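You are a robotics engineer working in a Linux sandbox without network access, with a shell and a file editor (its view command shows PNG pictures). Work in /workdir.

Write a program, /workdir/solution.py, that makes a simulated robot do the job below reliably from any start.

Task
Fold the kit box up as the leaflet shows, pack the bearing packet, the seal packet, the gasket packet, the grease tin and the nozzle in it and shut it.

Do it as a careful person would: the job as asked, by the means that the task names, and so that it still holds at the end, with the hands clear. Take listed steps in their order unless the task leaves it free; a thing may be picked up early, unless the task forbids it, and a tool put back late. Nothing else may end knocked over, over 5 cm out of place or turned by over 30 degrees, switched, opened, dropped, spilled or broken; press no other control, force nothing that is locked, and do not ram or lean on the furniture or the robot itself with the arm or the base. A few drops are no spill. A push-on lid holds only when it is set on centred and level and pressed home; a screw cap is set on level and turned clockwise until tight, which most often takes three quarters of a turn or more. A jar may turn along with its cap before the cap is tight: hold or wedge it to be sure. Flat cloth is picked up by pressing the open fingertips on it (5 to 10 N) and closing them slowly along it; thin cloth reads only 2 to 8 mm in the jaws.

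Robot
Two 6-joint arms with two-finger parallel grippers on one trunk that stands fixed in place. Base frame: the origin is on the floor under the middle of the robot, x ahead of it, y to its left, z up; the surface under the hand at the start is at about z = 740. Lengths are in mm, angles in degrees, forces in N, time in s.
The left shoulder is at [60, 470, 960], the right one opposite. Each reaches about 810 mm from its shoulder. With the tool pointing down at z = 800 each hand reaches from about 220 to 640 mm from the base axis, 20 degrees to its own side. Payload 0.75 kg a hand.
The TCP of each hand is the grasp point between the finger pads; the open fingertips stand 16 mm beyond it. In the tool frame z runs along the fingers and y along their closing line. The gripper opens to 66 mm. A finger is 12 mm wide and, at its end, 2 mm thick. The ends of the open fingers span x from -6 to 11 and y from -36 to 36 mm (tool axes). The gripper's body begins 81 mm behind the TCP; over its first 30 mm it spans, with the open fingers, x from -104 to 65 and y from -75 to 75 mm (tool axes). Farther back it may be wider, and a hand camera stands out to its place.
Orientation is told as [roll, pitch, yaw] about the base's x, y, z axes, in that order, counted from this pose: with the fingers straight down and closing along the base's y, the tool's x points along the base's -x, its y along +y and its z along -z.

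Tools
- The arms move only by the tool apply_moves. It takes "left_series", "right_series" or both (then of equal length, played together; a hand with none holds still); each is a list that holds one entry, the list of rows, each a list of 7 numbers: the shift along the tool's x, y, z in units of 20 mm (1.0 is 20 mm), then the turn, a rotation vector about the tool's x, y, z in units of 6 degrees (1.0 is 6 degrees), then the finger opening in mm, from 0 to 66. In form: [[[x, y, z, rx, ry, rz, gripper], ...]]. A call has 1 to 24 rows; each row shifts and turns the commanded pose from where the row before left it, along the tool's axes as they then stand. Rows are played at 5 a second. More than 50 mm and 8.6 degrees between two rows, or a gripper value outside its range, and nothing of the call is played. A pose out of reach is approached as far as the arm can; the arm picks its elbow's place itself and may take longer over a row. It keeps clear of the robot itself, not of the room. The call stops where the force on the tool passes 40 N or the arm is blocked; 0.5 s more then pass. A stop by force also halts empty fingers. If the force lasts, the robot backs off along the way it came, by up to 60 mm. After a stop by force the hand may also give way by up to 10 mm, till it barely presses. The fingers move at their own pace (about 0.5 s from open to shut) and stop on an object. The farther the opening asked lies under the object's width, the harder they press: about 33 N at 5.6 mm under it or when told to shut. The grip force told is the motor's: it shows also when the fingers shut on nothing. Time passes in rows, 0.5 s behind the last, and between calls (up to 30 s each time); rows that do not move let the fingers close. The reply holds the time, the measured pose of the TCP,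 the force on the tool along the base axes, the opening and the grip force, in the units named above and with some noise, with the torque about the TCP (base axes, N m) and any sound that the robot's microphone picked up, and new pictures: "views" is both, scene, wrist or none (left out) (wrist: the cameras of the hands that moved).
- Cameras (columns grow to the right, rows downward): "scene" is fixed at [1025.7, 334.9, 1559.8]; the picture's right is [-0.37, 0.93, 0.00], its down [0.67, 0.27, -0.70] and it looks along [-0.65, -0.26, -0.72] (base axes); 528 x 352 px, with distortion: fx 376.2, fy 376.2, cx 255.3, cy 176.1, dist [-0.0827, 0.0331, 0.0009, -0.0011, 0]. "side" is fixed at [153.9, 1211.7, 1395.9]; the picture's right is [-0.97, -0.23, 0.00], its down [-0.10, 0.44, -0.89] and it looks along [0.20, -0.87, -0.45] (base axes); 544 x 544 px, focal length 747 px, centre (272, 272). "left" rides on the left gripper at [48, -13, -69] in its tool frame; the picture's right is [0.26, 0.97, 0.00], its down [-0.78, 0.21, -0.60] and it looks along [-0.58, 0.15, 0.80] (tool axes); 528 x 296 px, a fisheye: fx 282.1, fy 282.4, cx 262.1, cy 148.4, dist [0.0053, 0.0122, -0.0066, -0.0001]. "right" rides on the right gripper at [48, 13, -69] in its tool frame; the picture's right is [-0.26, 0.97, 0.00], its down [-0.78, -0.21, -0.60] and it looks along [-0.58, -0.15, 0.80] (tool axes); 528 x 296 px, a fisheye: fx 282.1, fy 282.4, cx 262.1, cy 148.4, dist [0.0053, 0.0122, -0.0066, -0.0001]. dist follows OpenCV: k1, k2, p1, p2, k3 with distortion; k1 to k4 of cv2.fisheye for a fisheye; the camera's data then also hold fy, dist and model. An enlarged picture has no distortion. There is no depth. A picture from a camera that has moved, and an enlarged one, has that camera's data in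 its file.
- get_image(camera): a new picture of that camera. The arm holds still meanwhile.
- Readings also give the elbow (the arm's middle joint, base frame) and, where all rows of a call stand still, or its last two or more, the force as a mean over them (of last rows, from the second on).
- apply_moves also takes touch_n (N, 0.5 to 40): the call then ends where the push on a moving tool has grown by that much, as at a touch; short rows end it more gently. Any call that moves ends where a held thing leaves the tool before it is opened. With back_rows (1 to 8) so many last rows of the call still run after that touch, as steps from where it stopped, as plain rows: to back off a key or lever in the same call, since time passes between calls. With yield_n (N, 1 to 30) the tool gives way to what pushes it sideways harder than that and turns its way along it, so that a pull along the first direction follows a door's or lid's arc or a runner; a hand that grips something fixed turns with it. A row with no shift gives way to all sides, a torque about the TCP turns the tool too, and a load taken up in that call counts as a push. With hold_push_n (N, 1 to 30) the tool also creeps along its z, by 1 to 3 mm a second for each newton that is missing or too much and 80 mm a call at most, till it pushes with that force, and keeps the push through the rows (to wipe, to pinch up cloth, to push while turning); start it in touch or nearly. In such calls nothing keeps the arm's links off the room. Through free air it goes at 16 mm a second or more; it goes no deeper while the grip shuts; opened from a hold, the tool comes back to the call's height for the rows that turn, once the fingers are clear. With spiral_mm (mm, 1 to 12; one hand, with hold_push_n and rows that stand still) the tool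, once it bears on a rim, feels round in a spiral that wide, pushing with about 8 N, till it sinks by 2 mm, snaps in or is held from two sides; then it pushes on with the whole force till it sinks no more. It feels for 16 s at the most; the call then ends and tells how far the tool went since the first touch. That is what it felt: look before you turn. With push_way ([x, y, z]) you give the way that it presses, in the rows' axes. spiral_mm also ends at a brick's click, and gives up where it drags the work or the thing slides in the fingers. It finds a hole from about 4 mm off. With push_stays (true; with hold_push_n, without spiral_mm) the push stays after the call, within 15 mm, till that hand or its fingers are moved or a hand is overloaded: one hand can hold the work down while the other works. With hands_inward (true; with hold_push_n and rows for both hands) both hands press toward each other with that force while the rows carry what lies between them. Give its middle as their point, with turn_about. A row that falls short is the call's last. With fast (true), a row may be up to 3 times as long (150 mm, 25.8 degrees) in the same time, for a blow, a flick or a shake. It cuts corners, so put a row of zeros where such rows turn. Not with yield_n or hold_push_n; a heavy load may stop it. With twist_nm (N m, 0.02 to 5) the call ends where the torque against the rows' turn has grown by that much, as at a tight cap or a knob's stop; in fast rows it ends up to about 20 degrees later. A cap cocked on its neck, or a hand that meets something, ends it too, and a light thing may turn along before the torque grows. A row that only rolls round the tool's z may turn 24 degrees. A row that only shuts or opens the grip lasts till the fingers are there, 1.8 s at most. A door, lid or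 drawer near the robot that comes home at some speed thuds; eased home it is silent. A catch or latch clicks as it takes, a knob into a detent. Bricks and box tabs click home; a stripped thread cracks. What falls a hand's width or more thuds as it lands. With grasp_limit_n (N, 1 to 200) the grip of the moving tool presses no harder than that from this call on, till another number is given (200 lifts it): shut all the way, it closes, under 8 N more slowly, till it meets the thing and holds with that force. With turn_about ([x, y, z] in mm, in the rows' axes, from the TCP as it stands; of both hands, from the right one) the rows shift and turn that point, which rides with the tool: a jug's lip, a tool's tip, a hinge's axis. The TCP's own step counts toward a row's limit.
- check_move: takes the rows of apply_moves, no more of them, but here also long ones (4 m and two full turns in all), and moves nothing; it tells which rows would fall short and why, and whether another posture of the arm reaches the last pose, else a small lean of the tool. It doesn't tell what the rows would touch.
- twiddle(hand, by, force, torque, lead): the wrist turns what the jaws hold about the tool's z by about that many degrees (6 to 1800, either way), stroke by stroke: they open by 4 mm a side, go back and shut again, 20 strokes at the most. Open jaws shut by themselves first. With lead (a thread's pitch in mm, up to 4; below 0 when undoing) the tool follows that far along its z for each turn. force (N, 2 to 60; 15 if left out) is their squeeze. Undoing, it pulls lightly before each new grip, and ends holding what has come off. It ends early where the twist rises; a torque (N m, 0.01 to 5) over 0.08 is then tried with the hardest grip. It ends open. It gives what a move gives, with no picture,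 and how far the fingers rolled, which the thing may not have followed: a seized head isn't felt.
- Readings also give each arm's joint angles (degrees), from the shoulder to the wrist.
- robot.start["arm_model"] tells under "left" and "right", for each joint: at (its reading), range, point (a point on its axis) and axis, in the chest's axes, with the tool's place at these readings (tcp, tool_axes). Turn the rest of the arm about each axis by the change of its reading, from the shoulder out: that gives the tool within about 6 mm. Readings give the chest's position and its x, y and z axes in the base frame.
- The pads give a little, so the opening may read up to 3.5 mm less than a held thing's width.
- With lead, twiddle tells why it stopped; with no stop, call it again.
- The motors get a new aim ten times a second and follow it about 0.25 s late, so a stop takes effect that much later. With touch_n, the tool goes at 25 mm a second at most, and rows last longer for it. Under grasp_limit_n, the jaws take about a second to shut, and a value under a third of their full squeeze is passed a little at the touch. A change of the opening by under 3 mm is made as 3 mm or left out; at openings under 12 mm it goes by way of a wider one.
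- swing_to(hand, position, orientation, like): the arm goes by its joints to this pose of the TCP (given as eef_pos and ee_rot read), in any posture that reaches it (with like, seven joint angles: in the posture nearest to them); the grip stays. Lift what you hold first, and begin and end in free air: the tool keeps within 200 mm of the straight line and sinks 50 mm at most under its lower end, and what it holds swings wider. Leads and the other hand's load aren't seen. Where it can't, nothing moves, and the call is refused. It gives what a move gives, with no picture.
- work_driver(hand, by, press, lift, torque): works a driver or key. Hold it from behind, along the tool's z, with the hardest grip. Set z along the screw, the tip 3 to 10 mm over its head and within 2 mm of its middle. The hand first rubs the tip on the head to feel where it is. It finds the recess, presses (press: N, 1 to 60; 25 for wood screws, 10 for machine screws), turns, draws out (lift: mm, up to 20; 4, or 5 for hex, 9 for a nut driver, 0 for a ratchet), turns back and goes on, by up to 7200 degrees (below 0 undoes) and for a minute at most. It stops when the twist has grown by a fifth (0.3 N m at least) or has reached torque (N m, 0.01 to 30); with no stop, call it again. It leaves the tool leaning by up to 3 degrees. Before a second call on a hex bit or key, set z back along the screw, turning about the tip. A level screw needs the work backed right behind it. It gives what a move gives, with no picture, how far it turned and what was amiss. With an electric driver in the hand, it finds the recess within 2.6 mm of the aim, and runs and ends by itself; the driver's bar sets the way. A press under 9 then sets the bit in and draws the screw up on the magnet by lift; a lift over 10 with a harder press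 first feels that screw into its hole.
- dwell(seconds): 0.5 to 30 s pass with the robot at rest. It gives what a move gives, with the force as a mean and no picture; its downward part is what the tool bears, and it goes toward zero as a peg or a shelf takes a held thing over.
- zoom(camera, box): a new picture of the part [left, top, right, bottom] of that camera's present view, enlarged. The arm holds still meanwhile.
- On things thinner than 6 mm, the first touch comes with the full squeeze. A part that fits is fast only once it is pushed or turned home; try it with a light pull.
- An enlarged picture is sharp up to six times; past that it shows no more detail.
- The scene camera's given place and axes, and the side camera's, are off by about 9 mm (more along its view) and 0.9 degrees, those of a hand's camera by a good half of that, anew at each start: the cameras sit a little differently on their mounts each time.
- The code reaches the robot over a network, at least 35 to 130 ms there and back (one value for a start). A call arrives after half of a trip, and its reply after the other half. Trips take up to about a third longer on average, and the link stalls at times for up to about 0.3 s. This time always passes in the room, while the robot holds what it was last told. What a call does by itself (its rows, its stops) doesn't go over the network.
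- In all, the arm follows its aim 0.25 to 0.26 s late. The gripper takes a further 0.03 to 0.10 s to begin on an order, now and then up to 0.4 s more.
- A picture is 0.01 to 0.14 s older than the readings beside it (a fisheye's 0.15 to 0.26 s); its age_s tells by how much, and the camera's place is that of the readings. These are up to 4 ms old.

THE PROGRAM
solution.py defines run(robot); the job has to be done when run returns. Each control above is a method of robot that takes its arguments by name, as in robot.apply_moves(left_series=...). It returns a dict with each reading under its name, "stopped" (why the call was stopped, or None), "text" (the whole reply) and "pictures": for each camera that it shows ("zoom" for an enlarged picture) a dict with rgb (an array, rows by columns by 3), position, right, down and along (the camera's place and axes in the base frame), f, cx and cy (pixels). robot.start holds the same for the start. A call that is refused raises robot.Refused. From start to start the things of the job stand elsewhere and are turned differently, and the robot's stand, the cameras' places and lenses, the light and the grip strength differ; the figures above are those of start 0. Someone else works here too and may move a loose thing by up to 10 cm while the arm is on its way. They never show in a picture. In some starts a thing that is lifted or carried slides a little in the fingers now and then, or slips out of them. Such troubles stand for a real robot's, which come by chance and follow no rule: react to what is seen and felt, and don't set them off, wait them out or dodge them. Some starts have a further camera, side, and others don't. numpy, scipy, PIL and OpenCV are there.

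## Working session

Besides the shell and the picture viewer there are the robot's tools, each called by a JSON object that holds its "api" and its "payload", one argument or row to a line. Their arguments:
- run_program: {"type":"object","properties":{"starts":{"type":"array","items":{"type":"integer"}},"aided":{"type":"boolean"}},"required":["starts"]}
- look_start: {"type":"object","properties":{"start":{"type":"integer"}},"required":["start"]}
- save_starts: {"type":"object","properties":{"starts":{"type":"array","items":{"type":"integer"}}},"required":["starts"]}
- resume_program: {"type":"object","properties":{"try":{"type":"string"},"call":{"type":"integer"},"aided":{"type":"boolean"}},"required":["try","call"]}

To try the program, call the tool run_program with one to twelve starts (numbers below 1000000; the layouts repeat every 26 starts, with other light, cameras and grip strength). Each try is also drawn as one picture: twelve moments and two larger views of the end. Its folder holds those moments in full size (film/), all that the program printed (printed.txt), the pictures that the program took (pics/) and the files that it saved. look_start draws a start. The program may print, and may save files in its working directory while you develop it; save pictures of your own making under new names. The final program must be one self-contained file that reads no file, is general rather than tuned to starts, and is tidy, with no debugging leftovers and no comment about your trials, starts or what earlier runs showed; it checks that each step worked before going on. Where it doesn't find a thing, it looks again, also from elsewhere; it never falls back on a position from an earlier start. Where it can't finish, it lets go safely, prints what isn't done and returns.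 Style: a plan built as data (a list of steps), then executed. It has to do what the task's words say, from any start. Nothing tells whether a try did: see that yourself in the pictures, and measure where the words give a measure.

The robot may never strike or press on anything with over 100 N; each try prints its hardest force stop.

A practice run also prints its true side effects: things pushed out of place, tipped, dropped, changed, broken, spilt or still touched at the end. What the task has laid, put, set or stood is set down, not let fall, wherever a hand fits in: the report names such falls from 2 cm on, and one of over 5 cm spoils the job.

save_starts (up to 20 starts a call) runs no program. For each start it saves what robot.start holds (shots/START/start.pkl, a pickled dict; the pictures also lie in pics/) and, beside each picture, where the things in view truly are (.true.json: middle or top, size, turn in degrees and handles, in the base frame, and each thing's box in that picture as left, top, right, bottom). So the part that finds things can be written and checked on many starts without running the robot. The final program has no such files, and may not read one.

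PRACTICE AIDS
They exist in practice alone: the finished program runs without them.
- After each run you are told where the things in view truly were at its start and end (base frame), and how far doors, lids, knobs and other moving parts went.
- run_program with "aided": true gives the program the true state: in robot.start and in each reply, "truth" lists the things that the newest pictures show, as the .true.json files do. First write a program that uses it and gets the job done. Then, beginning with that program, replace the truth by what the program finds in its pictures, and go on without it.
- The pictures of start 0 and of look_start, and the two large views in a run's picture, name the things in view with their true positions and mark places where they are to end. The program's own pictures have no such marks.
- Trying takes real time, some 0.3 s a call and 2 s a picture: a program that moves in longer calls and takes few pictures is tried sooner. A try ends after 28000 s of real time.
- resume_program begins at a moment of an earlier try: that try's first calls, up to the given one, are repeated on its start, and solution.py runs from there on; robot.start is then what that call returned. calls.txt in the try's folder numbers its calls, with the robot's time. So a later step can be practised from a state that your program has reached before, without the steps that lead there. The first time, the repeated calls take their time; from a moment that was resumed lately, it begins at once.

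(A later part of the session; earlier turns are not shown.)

```bash
cd /workdir; sed -n 1,270p dev/fold.py
```

```text
# ---------------------------------------------------------------- holding and sliding the box

PROPS = [((0, 30), (0, -200)), ((0, 100), (60, -140)), ((0, 100), (-60, -140)), ((-40, 60), (-60, -180))]


def rest_angle(peak):
    """The angle that a crease springs back to."""
    return 0.6 * max(peak - 12, 0)


def prop_pose(arm, point, lean=0.0):
    """Shut fingertips on a point, leaning away from the shoulder as far as the reach asks."""
    lean = max(lean, (np.linalg.norm(point[:2] - arm.shoulder[:2]) - 550) / 3.2)
    return placed(point, tool_axes(leaning(arm.away(point), lean), -arm.away(point)), TIP)


def stand_pose(box, point, toward, lean):
    """Shut fingertips on a point of the box, pointing toward its front (1) or back (-1), the camera on the robot's side."""
    return placed(box.at(*point), tool_axes(leaning(box.way(0, toward), lean), box.way(-1, 0)), TIP)


def hold_down(rig, spots, force):
    """Stand shut fingertips on {arm: pose} and press."""
    for arm, pose in spots.items():
        rig.travel(arm, pose.shifted(HOVER * EZ), 0)
    rig.play({arm: rig.line(arm, [pose.shifted(8 * EZ)]) for arm, pose in spots.items()}, rest=1)
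    for arm in spots:
        rig.settle(arm, 2)
    rig.play({arm: rig.line(arm, [pose, pose], pace=4, push=[NO_PUSH, -force * EZ]) for arm, pose in spots.items()})


def lift_off(rig, *arms):
    """Take the press off and rise."""
    rig.play({arm: rig.line(arm, [arm.eased().shifted(up * EZ) for up in (0, 12, HOVER)]) for arm in arms})


def way_home(job):
    """The box at each stage of its way to the working place."""
    step = np.r_[job.home[:2] - job.box.place[:2], wrap(job.home[2] - job.box.place[2])]
    count = int(max(np.linalg.norm(step[:2]), 4 * abs(step[2])) / 8) + 2
    return [Box(job.box.place + step * i / count) for i in range(count + 1)]


def slide_box(job):
    """Slide the box to its working place under the fingertips of both hands."""
    rig, boxes = job.rig, way_home(job)

    def awkwardness(spots):
        tips = [(arm, box.at(*spot)) for arm, spot in zip((job.fore, job.aft), spots) for box in boxes]
        return max(max(np.linalg.norm(tip[:2] - arm.shoulder[:2]) - 660, 5 * (285 - tip[0]), 0) for arm, tip in tips)

    spots = min(PROPS if job.box.angles["front wall"] < 5 else PROPS[::3], key=awkwardness)
    ways = {arm: [prop_pose(arm, box.at(*spot, CARD)) for box in boxes] for arm, spot in zip((job.fore, job.aft), spots)}
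    job.make_way(job.fore)
    hold_down(rig, {arm: way[0] for arm, way in ways.items()}, 9)
    tracks = {}
    for arm, way in ways.items():
        pushes = [3 * unit(b(TIP) - a(TIP) + 1e-6) - 9 * EZ for a, b in zip(way, way[1:])]
        tracks[arm] = [rig.line(arm, [pose], push=push)[-1] for pose, push in zip(way, pushes[:1] + pushes)]
    rig.play(tracks, rest=1)
    job.box.place = job.home.copy()
    lift_off(rig, *ways)


def centre_box(job, arm=None):
    """Bring the box to its working place if it has strayed."""
    for slides in range(4):
        stray = max(np.linalg.norm(job.box.place[:2] - job.home[:2]), 4 * abs(wrap(job.box.place[2] - job.home[2])))
        if stray < (8 if job.retrying and slides == 0 else 16):
            return
        slide_box(job)
        job.look(arm or job.fore)
    raise Failed("the box doesn't slide to its working place")


# ---------------------------------------------------------------- folding a flap that lies on the bench

RECESS = 5.8
LEVEL = -2.7
SQUEEZES = [11, 18, 30, 24, 30, 30, 14, 30]
STANCES = {"near side": ((0, 1), 50), "far side": ((0, 1), 45), "inner wall": ((-1, 0), 0), "lid flap": ((-1, 0), 0),
           "near wing": ((0, -1), 0), "far wing": ((0, -1), 0)}


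class Straddle:
    """A hand over a crease: one fingertip presses the panel inside it, the other works the flap.

    The hand rolls about the pressing fingertip, which stands 'inside' mm from the crease."""

    def __init__(self, rig, arm, box, name):
        (_, point, out, _), (eye, along) = PANELS[name], STANCES[name]
        self.rig, self.arm, self.eye, self.out = rig, arm, box.way(*eye), box.way(*out)
        self.crease = box.at(*point) + along * self.eye
        self.width, self.angle = FLAP_WIDTH[name.split()[-1]], max(box.angles[name], 0)
        self.press = float(np.clip(25 + 11 * self.out @ arm.away(self.crease), 17, 36 if self.angle < 5 else 26))
        self.inside = 0.0
        self.slant = min([*range(0, 25, 2), -4, -8], key=self.strain)

    def strain(self, slant):
        """How hard a whole stroke is for the arm if the hand also leans along the crease by 'slant'."""
        self.slant = slant
        stroke = [self.pose(roll, 66 - 0.7 * roll).shifted(-(5 + roll * (10 + self.angle / 2) / 38) * self.out) for roll in (0, 14, 26, 38)]
        return max(self.arm.strain([self.pose(0, 66, HOVER).shifted(-5 * self.out)] + stroke), 0.7)

    def pose(self, roll, opening, height=CARD):
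        c, s = cos_sin(roll)
        tip = self.crease - self.inside * self.out + height * EZ
        axes = tool_axes(leaning(self.out, roll) - np.tan(np.radians(self.slant)) * self.eye, self.eye)
        return placed(tip + (c * self.out + s * EZ) * opening / 2, axes, TIP + 4.8 * np.sign(self.slant) * EX)

    def edge(self, roll, angle):
        """The flap's outer corner, across the jaws and up the fingers from the pressing fingertip."""
        (c, s), (cr, sr) = cos_sin(angle), cos_sin(roll)
        corner = vec(self.inside + self.width * c + s * CARD / 2, self.width * s - (1 + c) * CARD / 2)
        return corner @ (cr, sr), corner @ (-sr, cr)

    def opening(self, roll, angle):
        """The opening at which the outer finger holds the flap at this angle."""
        across, up = self.edge(roll, angle)
        at_edge = across - np.tan(np.radians(RECESS)) * max(up, 0)
        if angle < roll + 80:
            return at_edge
        c, s = cos_sin(angle)
        return max(at_edge, (self.inside * s + CARD / 2 * (1 + c)) / max(cos_sin(angle - roll)[1], 0.05))

    def carried(self, roll):
        """The stage at this roll while the flap's edge doesn't slide on the finger."""
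        angles = np.arange(self.angle, 110)
        angle = np.interp(self.edge(LEVEL, self.angle)[1], [self.edge(roll, a)[1] for a in angles], angles)
        return roll, self.opening(roll, angle)

    def go(self, stages, press, grip=None, lead=0.0, **options):
        """Move through (roll, opening) stages; the fingers are told 'grip', or 'lead' mm less than the opening. False if cut short."""
        grips = [float(np.clip(opening - lead, 0, 66)) for _, opening in stages] if grip is None else grip
        try:
            return self.rig.move(self.arm, [self.pose(*stage) for stage in stages], grips, 8, 4.5, -press * EZ, **options)
        except Failed:
            return False

    def land(self, span, press):
        """Come down astride the flap, its edge 'span' mm from the pressing fingertip."""
        self.inside = min(span - self.opening(LEVEL, max(self.angle - 3, 0)), self.width + 1)
        self.rig.travel(self.arm, self.pose(0, 66, HOVER), 66)
        self.rig.move(self.arm, self.pose(LEVEL, 66, 10), 66)
        self.rig.settle(self.arm, 1.5)
        return self.go([(LEVEL, 66)], 0) and self.go([(LEVEL, 66)], press)

    def leave(self):
        """Ease the press, open the fingers about the pressing one, roll back and rise."""
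        width, along = self.arm.width, self.arm.target().R[:, 2]
        roll = np.degrees(np.arctan2(along @ self.out, -along[2]))
        self.inside -= (self.arm.pose().p - self.pose(roll, width).p) @ self.out
        self.go([(roll, width)], 9, lead=1)
        self.go([(roll, opening) for opening in np.linspace(width, 66, int((66 - width) / 4) + 2)[1:]] + [(0, 66)], 9)
        self.rig.move(self.arm, [self.pose(0, 66), self.pose(0, 66, HOVER)], 66)

    def lift(self, squeeze):
        """Catch the edge of a low flap and roll it up as far as the arm reaches."""
        arm = self.arm
        if self.land(63, self.press) and self.go([self.carried(LEVEL)], self.press, 46, rest=5, grasp_limit_n=9):
            caught = arm.width  # dev
            breaking = [self.carried(roll) for roll in np.r_[-2, -2, np.arange(-1, 16, 1.5)]]
            if self.go(breaking, self.press, arm.width - 12, grasp_limit_n=squeeze) and arm.squeeze > 3:
                stages = [self.carried(roll) for roll in np.arange(16, 47, 2.0)]
                stages = [stage for stage in stages if arm.solve(self.pose(*stage).shifted(-12 * self.out)) is not None]
                self.go(stages or breaking[-1:], self.press, arm.width - 16, grasp_limit_n=10)
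            log("   lift", self.slant, squeeze, round(self.press), "caught", caught, "end", arm.width, arm.squeeze)  # dev
        self.leave()

    def fold(self, peak):
        """Close the fingers on a flap that stands clear of the bench till it is bent to 'peak', or as far as the jaws allow."""
        press = min(self.press, 22)
        if self.land(62, press):
            peak = min(peak, 62 + 3 * self.inside)
            way = np.linspace((LEVEL, self.angle), (LEVEL, self.angle + 22), 5)
            stages = [(roll, self.opening(roll, angle)) for roll, angle in way]
            if self.go(stages, press, lead=2, rest=1, grasp_limit_n=16):
                if self.arm.width < stages[-1][1] + 5:
                    way = np.r_[np.linspace(way[-1], (33, peak - 22), 10)[1:], np.linspace((33, peak - 22), (29, peak), 5)[1:]]
                    self.go([(roll, self.opening(roll, angle)) for roll, angle in way], press, lead=6, rest=2, grasp_limit_n=30)
                else:
                    self.go([self.carried(roll) for roll in np.arange(0, 45, 2.0)], press, self.arm.width - 10, grasp_limit_n=10)
            log("   fold", round(self.inside), round(peak), "end", self.arm.width, self.arm.squeeze)  # dev
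        self.leave()


def raise_flap(job, name, peak, enough):
    """Work a flap that lies on the bench, stroke by stroke, till it rests at 'enough' degrees."""
    arm, stalls = job.aft if PANELS[name][0] == "lid" else job.fore, 0
    for _ in range(10):
        before = job.box.angles[name]
        if before >= enough - 2 * min(stalls, 3):
            return
        centre_box(job, arm)
        job.make_way(arm)
        hand = Straddle(job.rig, arm, job.box, name)
        if before < 28:
            job.expect({name: before + 15})
            hand.lift(SQUEEZES[stalls % len(SQUEEZES)] if before < 8 else 12)
        else:
            job.expect({name: max(before, 65)})
            hand.fold(peak)
        job.look(arm)
        stalls += job.box.angles[name] < before + 5
    raise Failed(f"the {name} doesn't stay up")


def pinch(rig, arm, grasp, opening, squeeze, back=50):
    """Come in along the fingers and shut them on the card."""
    rig.travel(arm, grasp.shifted(-back * grasp.R[:, 2]), opening)
    rig.move(arm, grasp, pace=12)
    rig.move(arm, grasp, 0, rest=2, grasp_limit_n=squeeze)
    log("   pinch", arm.width, arm.squeeze)  # dev


def unpinch(rig, arm, opening, back=50):
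    here = arm.target()
    rig.move(arm, here, opening, rest=1)
    rig.move(arm, here.shifted(-back * here.R[:, 2]))


def break_far_crease(job):
    """Hold the far side flat and tip the blank up by the near side, which makes the far crease give."""
    rig, box, arm = job.rig, job.box, job.fore
    if box.angles["far side"] < 6:
        centre_box(job)
        frame = box.frames({"near side": 75})["near side"]
        along = frame.R @ unit(vec(1, -0.45, 0))
        grasp = placed(frame(vec(-133.2, 40, CARD / 2)) + 26 * along, tool_axes(along, frame.R @ EY), TIP)
        rig.travel(arm, grasp.shifted(-50 * along), 36)
        hold_down(rig, {job.aft: prop_pose(job.aft, box.at(120, -88, CARD), 10)}, 22)
        job.expect({"far side": 10, "near side": box.angles["near side"], "far wing": 10})
        pinch(rig, arm, grasp, 36, 20)
        arc = [grasp.about(box.at(86.5, 0, CARD / 2), np.cross(EZ, box.way(1, 0)), a) for a in np.arange(3, 55, 3)]
        arc = [pose for pose in arc if arm.strain([pose]) < 1.05]
        log("   arc", 3 * len(arc))  # dev
        rig.move(arm, arc, rest=1)
        rig.move(arm, arc[::-2] + [grasp])
        unpinch(rig, arm, 36)
        lift_off(rig, job.aft)
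        job.look(arm)
    if box.angles["far side"] < 4:
        raise Failed("the far side's crease hasn't given")


# ---------------------------------------------------------------- the ears

def turn_ear(job, arm, name, peak=150):
    """Pinch an ear by its top edge and swing it in about its crease, with its side upright."""
    rig, box = job.rig, job.box
    side, (x, y), (_, out), _ = PANELS[name]

    def pose(side_angle, angle, eye):
        spot = box.frames({side: side_angle, name: angle})[name](vec(np.sign(x) * 116.5, y + out * 31, CARD / 2))
        outward, away = box.frames({side: 90, name: angle})[name].R @ (out * EY), arm.away(spot) * (x > 0)
        return placed(spot, tool_axes(0.18 * (outward @ away) * outward + 0.06 * away - EZ, eye * outward), TIP)

    angles = np.linspace(box.angles[name], peak, 19)
    eye = min((1, -1), key=lambda eye: arm.strain(pose(90, angle, eye) for angle in angles))
    pinch(rig, arm, pose(max(box.angles[side], 80), angles[0], eye), 44, 12, 45)
    rig.move(arm, [pose(88, angle, eye) for angle in angles[1:]], spin=8.4, rest=1)
    rig.move(arm, [pose(80, angle, eye) for angle in np.linspace(peak, rest_angle(peak), 9)[1:]], spin=8.4)
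    unpinch(rig, arm, 30, 55)


def press_ear(job, arm, name):
    """Sweep an ear on round with one finger and press it toward its side, the other finger outside that."""
    rig, box = job.rig, job.box
```

```bash
cd /workdir; sed -n 270,511p dev/fold.py
```

```text
    rig, box = job.rig, job.box
    side, (x, y), (_, out), _ = PANELS[name]
    axes = tool_axes(box.way(0, -0.2 * out, -1), box.way(0, out))

    def stages(angles):
        c, s = cos_sin(angles)
        openings = np.maximum(34 * s + 9, 12.5)
        middles = np.sign(x) * (88 + 30 * cos_sin(box.angles[side])[0] + 5 * s - openings / 2)
        return [placed(box.at(*spot, 29), axes, TIP) for spot in zip(middles, y + out * (34 * c + 4))], list(openings)

    poses, openings = stages(np.linspace(box.angles[name] - 22, 174, 13))
    rig.travel(arm, poses[0].shifted(50 * EZ), openings[0])
    rig.move(arm, poses[0], pace=12)
    rig.move(arm, poses[1:], openings[1:], rest=3, grasp_limit_n=14)
    poses, openings = stages(np.linspace(159, 84, 6))
    rig.move(arm, poses + [poses[-1].shifted(55 * EZ)], openings + openings[-1:])


def fold_ears(job, end, enough):
    """Fold the two ears of one end in, while the other hand holds the box down."""
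    arm, holder, spot = (job.fore, job.aft, -170) if end == "front" else (job.aft, job.fore, 150)
    box = job.box
    for turns in range(5):
        low = [name for name in (f"near {end} ear", f"far {end} ear") if box.angles[name] < enough - 3 * max(turns - 2, 0)]
        if not low:
            return
        centre_box(job, arm)
        job.make_way(holder)
        hold_down(job.rig, {holder: prop_pose(holder, box.at(0, spot, CARD))}, 22)
        job.expect({name: 77 if box.angles[name] < 55 else 87 for name in low})
        for name in low:
            (turn_ear if box.angles[name] < 55 else press_ear)(job, arm, name)
        lift_off(job.rig, holder)
        job.look(arm, 50 if end == "front" else -70)
    raise Failed(f"the {end} ears don't stay in")


# ---------------------------------------------------------------- the front wall

FRONT = ("front wall", "wall top", "inner wall")
LOCKED = {"front wall": 89.5, "wall top": 86, "inner wall": 93}


def raise_front_wall(job):
    """Pull the front wall up by the standing inner wall: first with the base held down beside the crease, then from farther off."""
    rig, box, arm = job.rig, job.box, job.fore

    def pose(wall, slope):
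        frame = box.frames({"front wall": wall, "inner wall": slope - box.angles["wall top"] - wall})["inner wall"]
        return placed(frame(vec(0, 157, CARD / 2)), tool_axes(frame.R @ vec(wall / 200, -1, 0), box.way(-1, 0)), TIP)

    if box.angles["front wall"] < 33:
        centre_box(job)
        start = box.angles["front wall"], sum(box.angles[name] for name in FRONT)
        grasp = pose(*start)
        rig.travel(arm, grasp.shifted(-50 * grasp.R[:, 2]), 44)
        rig.move(arm, grasp, pace=12)
        job.expect({"front wall": 35, "inner wall": 52})
        if start[0] < 8:
            hold_down(rig, {job.aft: prop_pose(job.aft, box.at(0, 15, CARD), 20)}, 28)
            rig.move(arm, grasp, 0, rest=2, grasp_limit_n=30)
            way, start = np.linspace(start, (45, 76), 12)[1:], (22, 76)
            pulls = [np.interp(wall, (0, 8, 20, 40), (0, 7, 7, 2)) * EZ for wall, _ in way]
            rig.move(arm, [pose(*stage) for stage in way], push=pulls, rest=1)
            rig.move(arm, pose(*start))
            lift_off(rig, job.aft)
        hold_down(rig, {job.aft: prop_pose(job.aft, box.at(0, -110, CARD))}, 22)
        rig.move(arm, arm.target(), 0, rest=2, grasp_limit_n=20)
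        rig.move(arm, [pose(*stage).shifted(-2 * EZ) for stage in np.linspace(start, (92, 114), 14)[1:]], push=box.way(0, -2), rest=1)
        rig.move(arm, [pose(*stage) for stage in np.linspace((92, 114), (48, 98), 6)[1:]])
        unpinch(rig, arm, 44, 40)
        lift_off(rig, job.aft)
        job.look(arm)
    if box.angles["front wall"] < 30:
        raise Failed("the front wall doesn't stay up")


def roll_wall_over(job, x):
    """Push the inner wall over the ears with one finger, then close the other on the front wall and squeeze the two together."""
    rig, box, arm = job.rig, job.box, job.fore
    axes = tool_axes(-EZ, box.way(-1, 0))

    def pose(stage):
        tip = box.frames(dict(zip(FRONT, stage)))["inner wall"](vec(x, 167.3, 0))
        return placed(tip + box.way(0, stage[3] / 2), axes, TIP)

    last = [box.angles[name] for name in FRONT] + [66]
    rig.travel(arm, pose(last).shifted(box.way(0, 25, 45)), 66)
    rig.move(arm, pose(last).shifted(box.way(0, 25)))
    for stage, push in (((84, 6, 72, 66), (0, -1.2, -1)), ((86, 12, 100, 66), (0, 0, -4)), ((88, 25, 105, 36), (0, 0, -4)),
                        ((90, 55, 100, 24), (0, 0, -4))):
        way, last = np.linspace(last, stage, 9)[1:], stage
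        rig.move(arm, [pose(each) for each in way], list(way[:, 3]), push=box.way(*push), rest=1, grasp_limit_n=30)
        trace(job, str(stage))  # dev
    for opening, height in ((22, 22), (16, 20), (11, 19), (9, 18)):
        rig.move(arm, placed(box.at(x, 83 - opening / 2, height), axes, TIP), opening - 7, pace=2, push=-6 * EZ, rest=2, grasp_limit_n=200)
    trace(job, "squeezed")  # dev
    if not 6 < arm.width < 13:
        raise Failed("the inner wall hasn't come down over the ears")


def press_tabs_home(job):
    """Press on the doubled wall's top with one hand while the other squeezes and loosens it, till the tabs click."""
    rig, box, fore, aft = job.rig, job.box, job.fore, job.aft
    top = placed(box.at(-68, 76, 53), tool_axes(leaning(box.way(1, 0.35), 28), box.way(0.35, -1)), TIP)
    rig.travel(aft, top.shifted(box.way(-20, -40, 50)), 0)
    rig.move(aft, top.shifted(8 * EZ), pace=10)
    rig.settle(aft)
    hold, rig.heard = fore.eased(), ""
    rig.move(fore, hold, 15, rest=2, grasp_limit_n=5)
    rig.move(fore, hold, 0, rest=8, grasp_limit_n=5)
    for press in (32, 32, 35, 29, 35):
        try:
            rig.move(aft, top.shifted(-2 * EZ), pace=3, push=-14 * EZ, rest=2)
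            rig.move(aft, top.shifted(-2 * EZ), push=-press * EZ, rest=4)
            trace(job, "pressed")  # dev
            for opening, squeeze in ((0, 30), (14, 5)):
                rig.move(fore, hold, opening, rest=5, grasp_limit_n=squeeze)
                trace(job, f"grip {opening}")  # dev
        except Stopped:
            pass
        if "click" in rig.heard:
            break
    rig.move(aft, [aft.target(), top.shifted(15 * EZ)], rest=1)
    rig.move(fore, hold, 24, rest=2)
    lift_off(rig, fore, aft)


def lock_front_wall(job):
    """Fold the wall's top and the inner wall down over the ears, and lock the tabs in the base."""
    rig, box = job.rig, job.box
    tray = {"near side": 89, "far side": 89, "near front ear": 90, "far front ear": 90}
    outcomes = [{**LOCKED, **tray}, {"front wall": 50, "wall top": 25, "inner wall": 62, **{name: box.angles[name] for name in tray}}]
    if box.angles["front wall"] < 80:
        centre_box(job)
        job.make_way(job.aft)
        hold_down(rig, {job.aft: prop_pose(job.aft, box.at(0, -110, CARD))}, 22)
        job.expect(*outcomes)
        roll_wall_over(job, 45)
        lift_off(rig, job.aft)
        box.angles.update(tray, **dict(zip(FRONT, (91, 59, 121))))
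        try:
            job.expect({})
            job.look(job.aft, -110)
        finally:
            job.expect(*outcomes)
        press_tabs_home(job)
        job.look(job.fore)
        if "click" not in rig.heard:
            raise Failed("the tabs haven't clicked")
    if box.angles["front wall"] < 80:
        raise Failed("the front wall hasn't locked")
    box.angles.update(LOCKED)


# ---------------------------------------------------------------- the back wall and the lid

def behind_lid(box, wall, lid, off=0.0):
    """Steep shut fingers behind the lid's end, or on its top once it leans forward."""
    edge = box.frames({"back wall": wall, "lid": lid})["lid"](vec(-25, -282.6, -2 - off))
    c, s = cos_sin(max(wall + lid, 90))
    return stand_pose(box, box.base().inverse()(edge) + 28 * vec(0, c, -s), 1, 25)


def reach_behind(job):
    pose = behind_lid(job.box, job.box.angles["back wall"], job.box.angles["lid"])
    job.rig.travel(job.aft, pose.shifted(job.box.way(0, -30, 90)), 0)
    job.rig.move(job.aft, [pose.shifted(job.box.way(0, -30, -5)), pose])


def push_lid(job, *corners, **options):
    """Lead the lid from behind along straight lines through (back wall, lid) angles."""
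    way = [stage for a, b in zip(corners, corners[1:]) for stage in np.linspace(a, b, int(np.abs(np.subtract(b, a)).sum() / 5.5) + 2)[1:]]
    job.rig.move(job.aft, [behind_lid(job.box, *stage) for stage in way], **options)


def raise_back_wall(job):
    """Hold the tray down, lift the lid by its near wing, then push it from behind till the back wall stands and the lid's crease gives."""
    rig, box, arm = job.rig, job.box, job.aft

    def pose(wall, lid):
        frame = box.frames({"back wall": wall, "lid": lid})["near wing"]
        return placed(frame(vec(-100, -225, CARD / 2)), tool_axes(leaning(box.way(0, 1), 40 - 0.5 * (wall + lid)), box.way(0, -1)), TIP)

    if box.angles["back wall"] < 10:
        centre_box(job, arm)
    job.make_way(job.fore)
    hold_down(rig, {job.fore: stand_pose(box, (45, 40, CARD), -1, 20)}, 24)
    if box.angles["back wall"] < 20:
        job.expect({"back wall": 30, "lid": 0})
        pinch(rig, arm, pose(box.angles["back wall"], box.angles["lid"]), 36, 14, 55)
        pulls = [np.interp(i, (0, 1, 6), (1, 2.5, 0.7)) * EZ for i in range(13)]
        rig.move(arm, [pose(wall, 3) for wall in np.linspace(box.angles["back wall"], 66, 14)[1:]], push=pulls, rest=1)
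        trace(job, "lifted")  # dev
        rig.move(arm, [pose(wall, 0) for wall in np.linspace(66, 33, 7)[1:]])
        unpinch(rig, arm, 30, 55)
        job.look(arm)
        if box.angles["back wall"] < 15:
            raise Failed("the back wall's crease hasn't given")
    job.expect({"back wall": 33, "lid": 9})
    reach_behind(job)
    push_lid(job, (box.angles["back wall"], box.angles["lid"]), (90, 0), rest=1)
    push_lid(job, (90, 0), (90, 28), push=box.way(0, 2), rest=1)
    trace(job, "broken")  # dev
    push_lid(job, (90, 28), (90, 8), (44, 6))
    rig.move(arm, [arm.target().shifted(box.way(0, -25)), arm.target().shifted(box.way(0, -30, 60))])
    lift_off(rig, job.fore)
    job.look(arm)
    if box.angles["back wall"] < 20:
        raise Failed("the back wall doesn't stay up")


def is_shut(box):
    return box.angles["back wall"] > 83 and box.angles["back wall"] + box.angles["lid"] > 175


def shut_lid(job):
    """Bring the lid down from behind, tuck its flap in behind the front wall with the other hand, and press it home."""
    rig, box, fore, aft = job.rig, job.box, job.fore, job.aft
    if not is_shut(box):
        guard, rest = stand_pose(box, (20, 77, 51), -1, 52), (box.angles["back wall"], box.angles["lid"])
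        job.make_way(fore)
        hold_down(rig, {fore: guard}, 6)
        job.expect({"back wall": 90, "lid": 90}, {"back wall": 75, "lid": 45}, {"back wall": 35, "lid": 15})
        reach_behind(job)
        push_lid(job, rest, (88, max(rest[1], 10)), (88, 58), rest=1)
        trace(job, "half")  # dev
        rig.move(fore, [guard, guard.shifted(box.way(0, 22, 22))])
        push_lid(job, (88, 58), (88, 72.5), rest=1)
        rig.move(fore, guard.shifted(box.way(0, -13, 22)), pace=5, rest=1)
        trace(job, "tucked")  # dev
        push_lid(job, (88, 72.5), (88, 81), pace=8, rest=1)
        trace(job, "entered")  # dev
        rig.move(fore, guard.shifted(box.way(0, 40, 40)))
        for press in (3, 12):
            rig.move(aft, behind_lid(box, 90, 90, -2), pace=4, push=-press * EZ, rest=2)
        trace(job, "home")  # dev
        lift_off(rig, aft)
        box.angles.update(job.guesses[0])
        job.look(fore, 0)
    if not is_shut(box):
        raise Failed("the lid isn't shut")
```

```bash
cd /workdir; cat dev/pack.py; cat dev/parts.py
```

```text
# ---------------------------------------------------------------- handling the parts

SURVEY = [(400, 330, 0), (620, 330, -10), (420, 480, 20), (400, 170, -20), (420, 480, -60)]
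CARRY = 38.0
GENTLE = 8.0


def arm_for(job, part):
    return job.rig.left if part.place[1] > 0 else job.rig.right


def survey(job, arm):
    """Pictures of the bench on this arm's side, one after the other."""
    job.make_way(arm)
    for x, y, heading in SURVEY:
        job.rig.travel(arm, look_pose(arm, vec(x, y * arm.sign, BENCH_Z), 400, heading, -8), 66, rest=1)
        job.surveys.append(Survey(*job.rig.picture(arm), arm.fingers))
        yield job.surveys[-1]


def find_parts(job, *names):
    """Look over the bench for these parts, or for all, first with the arm on whose side they were."""
    parts = [job.parts[name] for name in names or job.parts]
    scores = dict.fromkeys(parts, 0.6)
    for arm in sorted(job.rig.arms, key=lambda arm: bool(names) and arm is not arm_for(job, parts[0])):
        for view in survey(job, arm):
            for part in parts:
                score, place = view.find_part(part, vec(480, 320 * arm.sign), 280) if scores[part] < 0.88 else (0, None)
                if score > scores[part]:
                    scores[part], part.place = score, place
            if names and min(scores.values()) > 0.75:
                return
    log_parts(job, scores)  # dev
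    if min(scores.values()) <= 0.6:
        raise Failed(f"the {min(scores, key=scores.get).name} isn't to be seen")


def hover_pose(grasp, back=75):
    return grasp.shifted(grasp.R @ vec(20, 0, -back))


def grasps(job, arm, part):
    """The ways to take a part, the most upright and easy first: the tool's pose and the part's width between the fingers."""
    found, others = [], job.obstacles(part)
    for heading, skew in ([(heading, 0) for heading in range(0, 360, 15)] if part.round else
                          [(heading, skew) for heading in range(0, 360, 90) for skew in (0, -12, 12, -24, 24)]):
        eye, width = turn(EZ, part.place[2] + heading + skew) @ EX, part.size[int(heading % 180 == 0)] + abs(skew) / 6
        for tilt in range(0, 55, 6):
            point = vec(*part.place[:2], BENCH_Z + part.tips + tilt / 12) - eye * tilt / 12
            grasp = placed(point, tool_axes(leaning(-eye, tilt), eye), TIP)
            strain = arm.strain([grasp, hover_pose(grasp), grasp.shifted(CARRY * EZ)])
            if strain < 1.02:
                cramped = max(8 - clearance(grasp, 66, others), 0)
                found.append((tilt + 3 * abs(skew) * width / 40 + 8 * max(strain, 0.5) + 8 * cramped + 5 * (eye @ arm.away(point) + 1),
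                              grasp, width))
                break
    if not found:
        raise Failed(f"the {part.name} is out of reach")
    return [entry[1:] for entry in sorted(found, key=lambda entry: entry[0])]


def tilt_of(pose):
    return np.degrees(np.arccos(np.clip(-pose.R[2, 2], -1, 1)))


def holds(arm, width):
    return width - 9 < arm.width < width + 5 and arm.squeeze > 1.5


def come_to(job, arm, part, fits):
    """Bring the open hand over a part, looking at it on the way till it stays where it was seen. Gives the grasp and the width."""
    rig, looks = job.rig, 0
    for _ in range(8):
        choices = grasps(job, arm, part)
        grasp, width = next((choice for choice in choices if fits(*choice)), choices[0])
        if looks == 2:
            return grasp, width
        if looks:
            rig.travel(arm, hover_pose(grasp, part.size[2] + 18), 66, rest=1)
        else:
            rig.travel(arm, hover_pose(grasp), 66, rest=1)
        score, place = Survey(*rig.picture(arm), arm.fingers).find_part(part, part.place, 24 if looks else 120)
        log_close(job, part, score, place)  # dev
        if score > 0.72:
            looks, part.place = (looks + 1) * (np.linalg.norm(place[:2] - part.place[:2]) < 20), place
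        elif looks:
            looks = 0
        else:
            find_parts(job, part.name)
            if arm_for(job, part) is not arm:
                break
    raise Failed(f"the {part.name} isn't where it was")


def take(job, arm, part, fits=lambda grasp, width: True):
    """Take a part by its sides; a grasp that 'fits' is preferred. Gives the tool's pose on it and the width held."""
    rig = job.rig
    job.make_way(arm)
    grasp, width = come_to(job, arm, part, fits)
    along, depth = grasp.R[:, 2], (part.size[2] - part.tips) / -grasp.R[2, 2]
    rig.move(arm, grasp.shifted(-(depth + 10) * along), 66, pace=12)
    rig.settle(arm)
    for stage in (grasp.shifted(-max(depth - 8, 0) * along), grasp):
        rig.move(arm, stage, pace=6, rest=1)
        if arm.pose().p[2] > stage.p[2] + 4.5:
            raise Failed(f"a finger has come down on the {part.name}")
    rig.settle(arm, 1.2)
    grasp = arm.pose()
    rig.move(arm, arm.target(), 0, rest=3, grasp_limit_n=GENTLE)
    log("   took", part.name, width, arm.width, arm.squeeze, "tilt", round(tilt_of(grasp)))  # dev
    if not holds(arm, width):
        raise Failed(f"the {part.name} isn't between the fingers")
    return grasp, width


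def carrying_way(job, arm, part, grasp, goal, vias):
    """Poses that take a held part to over 'goal' by way of level points, no higher than what it passes asks."""
    corners = np.array([grasp.p[:2], *vias, goal.p[:2]])
    lengths = np.r_[0, np.cumsum(np.linalg.norm(np.diff(corners, axis=0), axis=1))] + 1e-6 * np.arange(len(corners))
    spin = (turn_of(goal.R @ grasp.R.T), turn_of(goal.R @ grasp.R.T) * (1 - 360 / (np.linalg.norm(turn_of(goal.R @ grasp.R.T)) + 1e-6)))
    others, radius, ways = job.obstacles(part), np.linalg.norm(part.shape[:, :2], axis=1).max(), []
    for rotation in spin:
        way, heights = [], []
        for share in np.linspace(0, 1, int(max(lengths[-1] / 15, np.linalg.norm(rotation) / 6)) + 2):
            spot = [np.interp(share * lengths[-1], lengths, corners[:, k]) for k in (0, 1)]
            pose = Pose(np.r_[spot, grasp.p[2]], turn_by(rotation * share) @ grasp.R)
            under = others[np.linalg.norm(others[:, :2] - spot, axis=1) < radius + 12, 2] - BENCH_Z + 10
            height = max([CARRY, *under])
            while clearance(pose.shifted(height * EZ), arm.width, others) < 8 and height < 200:
                height += 5
            way.append(pose)
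            heights.append(height)
        heights = ndimage.maximum_filter1d(heights, 3)
        heights = np.minimum(np.maximum.accumulate(heights), np.maximum.accumulate(heights[::-1])[::-1])
        ways.append([within_reach(arm, pose.shifted(height * EZ)) for pose, height in zip(way, heights)])
    return min(ways, key=lambda way: max(arm.strain(way), 1.05) + len(way) / 1000)


def within_reach(arm, pose):
    """The pose, tipped outward about the fingertips as far as the reach asks."""
    poses = [pose.about(pose(TIP), np.cross(arm.away(pose.p), EZ), tilt) for tilt in range(0, 21, 2)]
    return next((each for each in poses if arm.strain([each]) < 0.9), pose)


def carry(job, arm, part, grasp, width, goal, vias=()):
    """Take a held part to where the tool's pose is 'goal', set it down and let go; if the way is blocked, put it back."""
    rig, way, goal = job.rig, [grasp] + carrying_way(job, arm, part, grasp, goal, vias), within_reach(arm, goal)
    log("   carry", len(way), "top", round(max(pose.p[2] for pose in way) - grasp.p[2]), "tilt", round(tilt_of(goal)))  # dev
    trouble = None
    try:
        rig.move(arm, way[1:], pace=16)
        rig.settle(arm, 1.2)
    except Failed as stop:
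        trouble, goal = stop, grasp
    if not holds(arm, width):
        part.place[:2] = arm.pose().p[:2]
        raise Failed(f"the {part.name} has slipped from the fingers")
    if trouble:
        passed = int(np.argmin([np.linalg.norm(pose.p - arm.pose().p) for pose in way]))
        rig.move(arm, way[max(passed, 1):0:-1], pace=16)
    part.place = np.r_[(goal * grasp.inverse())(vec(*part.place[:2], BENCH_Z))[:2], part.place[2] + turn_of(goal.R @ grasp.R.T)[2]]
    rig.move(arm, goal.shifted(10 * EZ), pace=10)
    rig.settle(arm, 1.5)
    rig.move(arm, goal, pace=4, rest=1)
    log("   set", part.name, (arm.pose().p - goal.p).round(1), arm.width, arm.squeeze)  # dev
    rig.move(arm, arm.target(), min(width + 9, 66), rest=3)
    rig.move(arm, arm.target().shifted(-(part.size[2] + 40) * arm.target().R[:, 2]), pace=10)
    if trouble:
        raise trouble


def in_the_way(job, spot, margin=0.0):
    """Whether a part that stands here would be in the way of the box or of the hands that fold it."""
    point = vec(*spot[:2], BENCH_Z)
    x, y, _ = np.abs(Box(job.home).base().inverse()(point) + (0, 30, 0)) - margin
    if (x < 215 and y < 318) or (x < 130 and y < 375 and Box(job.home).base().inverse()(point)[1] < 0):
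        return True
    outline = np.array(both_halves(sum(OUTLINE, [])), "f4")
    return any(cv2.pointPolygonTest(outline, tuple(box.base().inverse()(point)[:2]), True) > -55 - margin for box in way_home(job))


def free_spot(job, arm, part):
    """The nearest place for a part that is on bare bench, out of the way, in easy reach and apart from the others."""
    spots = [vec(x, y * arm.sign) for x in range(340, 581, 15) for y in range(300, 541, 15)]
    others = [other.place[:2] for other in job.parts.values() if other is not part]
    for apart in (95, 75):
        for spot in sorted(spots, key=lambda spot: np.linalg.norm(spot - part.place[:2])):
            if (np.linalg.norm(spot - arm.shoulder[:2]) < 530 and min(np.linalg.norm(spot - other) for other in others) > apart
                    and not in_the_way(job, spot, 12)
                    and max(view.from_above(spot, 44, 4.0, 0, "bench")[0].mean() for view in job.surveys) > 0.93):
                return spot
    raise Failed(f"there is no free place for the {part.name}")


def set_aside(job, part):
    """Move a part to a free place."""
    arm = arm_for(job, part)
    free_spot(job, arm, part)
    grasp, width = take(job, arm, part)
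    point, spot = vec(*part.place[:2], BENCH_Z), vec(*free_spot(job, arm, part), BENCH_Z)
    goals = [grasp.about(point, EZ, degrees).shifted(spot - point) for degrees in range(-90, 91, 10)]
    if tilt_of(grasp) < 4:
        goal = min(goals, key=lambda goal: max(arm.strain([goal]), 0.6) + (goal.R[:, 0] @ arm.away(spot)) / 10)
    else:
        goal = min(goals, key=lambda goal: max(arm.strain([goal]), 0.8) + np.linalg.norm(goal.minus(grasp)[3:]) / 200)
    carry(job, arm, part, grasp, width, goal)


def clear_bench(job):
    """Move the parts that are in the way of the folding."""
    for _ in range(3):
        moving = [part for part in job.parts.values() if in_the_way(job, part.place)]
        if not moving:
            return
        for part in sorted(moving, key=lambda part: -abs(part.place[1])):
            set_aside(job, part)
        find_parts(job)
    raise Failed("the parts stay in the way")


def slot_of(job, part):
    return job.box.at(part.slot[0], part.slot[1] * job.box.flip, CARD)


def seen_in_box(job, part, shots):
    """Whether these pictures show the part standing inside the box; notes its place."""
    score, place = max((Survey(*shot).find_part(part, job.box.at(0, 0), 80, CARD) for shot in shots), key=lambda entry: entry[0])
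    log_close(job, part, score, place)  # dev
    if score > 0.45 and np.all(np.abs(job.box.base().inverse()(vec(*place[:2], BENCH_Z))[:2]) < (64, 56)):
        part.place, part.packed = place, True
    return part.packed


def pack(job, name):
    """Set a part down in its place in the box, and see that it stands there."""
    part, box = job.parts[name], job.box
    if job.retrying and seen_in_box(job, part, job.look(job.fore, 0)):
        return
    arm = arm_for(job, part)
    if tilt_of(grasps(job, arm, part)[0][0]) > 7:
        set_aside(job, part)
    grasp, width = take(job, arm, part, lambda grasp, width: tilt_of(grasp) < 7 and width == part.size[1])
    point, slot = vec(*part.place[:2], BENCH_Z), slot_of(job, part)
    eye = box.way(0, arm.sign * box.flip) if part.round else box.way(-1, 0)
    spin = np.degrees(np.arctan2(eye[1], eye[0]) - np.arctan2(grasp.R[1, 0], grasp.R[0, 0]))
    x, y, _ = box.base().inverse()(point)
    vias = [box.at(150, via)[:2] for via, needed in ((-360, y < -200 and x < 145), (-110, y < -130)) if needed]
    carry(job, arm, part, grasp, width, grasp.about(point, EZ, spin).shifted(slot - point), vias)
    if not seen_in_box(job, part, job.look(arm, 0)):
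        raise Failed(f"the {name} isn't in the box")


# ---------------------------------------------------------------- finding the parts

def ring(radius, height):
    return [(radius * np.cos(a), radius * np.sin(a), height) for a in np.linspace(0, 2 * np.pi, 24, endpoint=False)]


def disc(radius):
    return cv2.getStructuringElement(cv2.MORPH_ELLIPSE, (2 * int(radius) + 1,) * 2)


def block(size):
    return [(x * size[0] / 2, y * size[1] / 2, z * size[2]) for x in (-1, 1) for y in (-1, 1) for z in (0, 1)]


class Part:
    """A thing to be packed: its size, its colour, its place in the box and where it was last seen (x, y, turn)."""

    def __init__(self, name, size, colour, slot, tips, shape=None):
        self.name, self.size, self.colour, self.slot, self.tips = name, vec(*size), colour, slot, tips
        self.round = shape is not None
        self.shape = np.array(shape or block(size), float)
        self.outside = np.array(sum((ring(size[0] / 2, z) for z in (2, size[2])), []) if self.round else
                                [(a + b) / 2 for a in self.shape for b in self.shape])
        self.place, self.packed = None, False

    def yaws(self):
        return [0] if self.round else np.arange(0, 90 if self.size[0] == self.size[1] else 180, 3.0)


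def kit():
    return {part.name: part for part in [
        Part("bearing packet", (46, 46, 28), "yellow", (-44, 19), 7),
        Part("seal packet", (40, 40, 26), "blue", (6, 22), 7),
        Part("gasket packet", (36, 52, 18), "red", (51, 16), 4),
        Part("grease tin", (43, 43, 22), "green and white", (-33, -37), 6, ring(20.3, 22)),
        Part("nozzle", (34, 34, 30), "black", (28, -38), 2.5, ring(17, 0) + ring(17, 9) + ring(6, 30))]}


def colour_maps(rgb):
    """For each colour that matters, how far each pixel has it."""
    smooth = cv2.GaussianBlur(rgb.astype("f4") / 255, (0, 0), 0.7)
    hue, strength, light = np.moveaxis(cv2.cvtColor(smooth, cv2.COLOR_RGB2HSV), -1, 0)
    lit = light > 0.1
    bench = (hue > 95) & (hue < 178) & (strength > 0.14) & lit
    card = (hue > 16) & (hue < 64) & (strength > 0.22) & (strength < np.where(hue > 43, 0.62, 0.85)) & lit
    usual = np.median(light[(bench | card) & (light > 0.25)]) if np.any((bench | card) & (light > 0.25)) else 0.5
    streaks = cv2.morphologyEx(smooth[..., 2], cv2.MORPH_TOPHAT, np.ones((9, 9), "u1")) / usual
    greenness = smooth[..., 1] / (smooth[..., 0] + smooth[..., 2] + 0.1)
    vivid = bench & (light > 0.6 * usual) & (greenness > 1.2 * np.median(np.r_[greenness[bench], 0.75]))
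    maps = {"yellow": (hue > 43) & (hue < 72) & (strength > 0.62) & lit,
            "blue": (hue > 200) & (hue < 250) & (strength > 0.5) & lit,
            "red": ((hue > 340) | (hue < 12)) & (strength > 0.55) & lit,
            "black": (light < 0.62 * usual) & (strength * light < 0.075) & ~((bench | card) & (strength > 0.3)),
            "green and white": vivid | (streaks > 0.1) | ((strength < 0.17) & (light > usual)),
            "bench": bench, "card": card, "ground": bench | card, "thing": ~(bench | card), "seen": light >= 0}
    maps["packet"] = maps["yellow"] | maps["blue"] | maps["red"]
    return {name: pixels.astype("f4") for name, pixels in maps.items()}


def finger_mask(pictures):
    """The pixels that the open fingers cover in all pictures of a hand's camera."""
    dark = (np.mean([colour_maps(rgb)["black"] for rgb in pictures], 0) > 0.7).astype("u1")
    return cv2.dilate(cv2.morphologyEx(dark, cv2.MORPH_OPEN, np.ones((5, 5), "u1")), np.ones((7, 7), "u1")).astype("f4")


class Survey(View):
    """A hand camera's picture, sorted by colour."""

    def __init__(self, picture, pose, fingers):
        super().__init__(picture, pose)
        self.maps = {name: pixels * (1 - fingers) for name, pixels in colour_maps(self.rgb).items()}

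    def from_above(self, middle, reach, step, height, *colours):
        """These colours' maps, laid on a level square about 'middle'."""
        xs, ys = np.meshgrid(*[np.arange(-reach, reach + step / 2, step)] * 2, indexing="ij")
        pixels = self.project(np.dstack([xs + middle[0], ys + middle[1], xs * 0 + BENCH_Z + height]))
        return [sample(self.maps[colour], pixels, 0) for colour in colours]

    def match(self, part, near, reach, step, floor, yaws):
        """For each turn and each place within 'reach' of a point, how well the part's outline fits there: 1 is perfect."""
        eye, half, level = self.pose.p, int(54 / step), floor + part.shape[:, 2].mean()
        own, body, ground, seen, packet = self.from_above(near, reach + 54, step, level, part.colour, "thing", "ground", "seen", "packet")
        if part.round:
            own = body = cv2.morphologyEx(own, cv2.MORPH_CLOSE, disc(8 / step)) - 2 * packet
        for yaw in yaws:
            corners = on_bench(*near, yaw)(part.shape + floor * EZ)
            corners = eye + (corners - eye) * (eye[2] - BENCH_Z - level) / (eye[2] - corners[:, 2:])
            hull = cv2.convexHull(np.round(((corners[:, 1::-1] - near[::-1]) / step + half) * 8).astype("i4"))
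            inside = cv2.fillConvexPoly(np.zeros((2 * half + 1,) * 2, "u1"), hull, 1, shift=3)
            rim = cv2.dilate(inside, disc(7 / step)) - inside
            filled, coloured, spilt, clear, around = (
                cv2.matchTemplate(image, (mask / mask.sum()).astype("f4"), cv2.TM_CCORR)
                for image, mask in ((body, inside), (own, inside), (body, rim), (ground, rim), (seen, rim)))
            yield ((filled - (1.4 if part.round else 0.7) * np.abs(spilt)) * np.clip(coloured / 0.3, 0, 1) * np.clip(clear / (0.6 * around + 0.01), 0, 1)
                   * np.clip(around * 5 - 3, 0, 1))

    def fit_part(self, part, near, floor):
        scores = np.array(list(self.match(part, near, 16, 1.0, floor, part.yaws())))
        k, i, j = np.unravel_index(np.argmax(scores), scores.shape)
        return scores.max(), np.r_[near + (i - 16, j - 16), part.yaws()[k]]

    def find_part(self, part, middle, reach, floor=0.0):
        """How well the part fits at the best place within 'reach' of a point, and that place."""
        step, found = 2.0, [(0.0, None)]
        votes = next(self.match(part, middle[:2], reach, step, floor, [0]))
        for _ in range(3):
            i, j = np.unravel_index(np.argmax(votes), votes.shape)
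            if votes[i, j] > 0.2:
                found.append(self.fit_part(part, middle[:2] + vec(i, j) * step - reach, floor))
            cv2.circle(votes, (int(j), int(i)), 20, 0, -1)
        score, place = max(found, key=lambda entry: entry[0])
        return self.fit_part(part, place[:2], floor) if score > 0.4 else (score, place)
```

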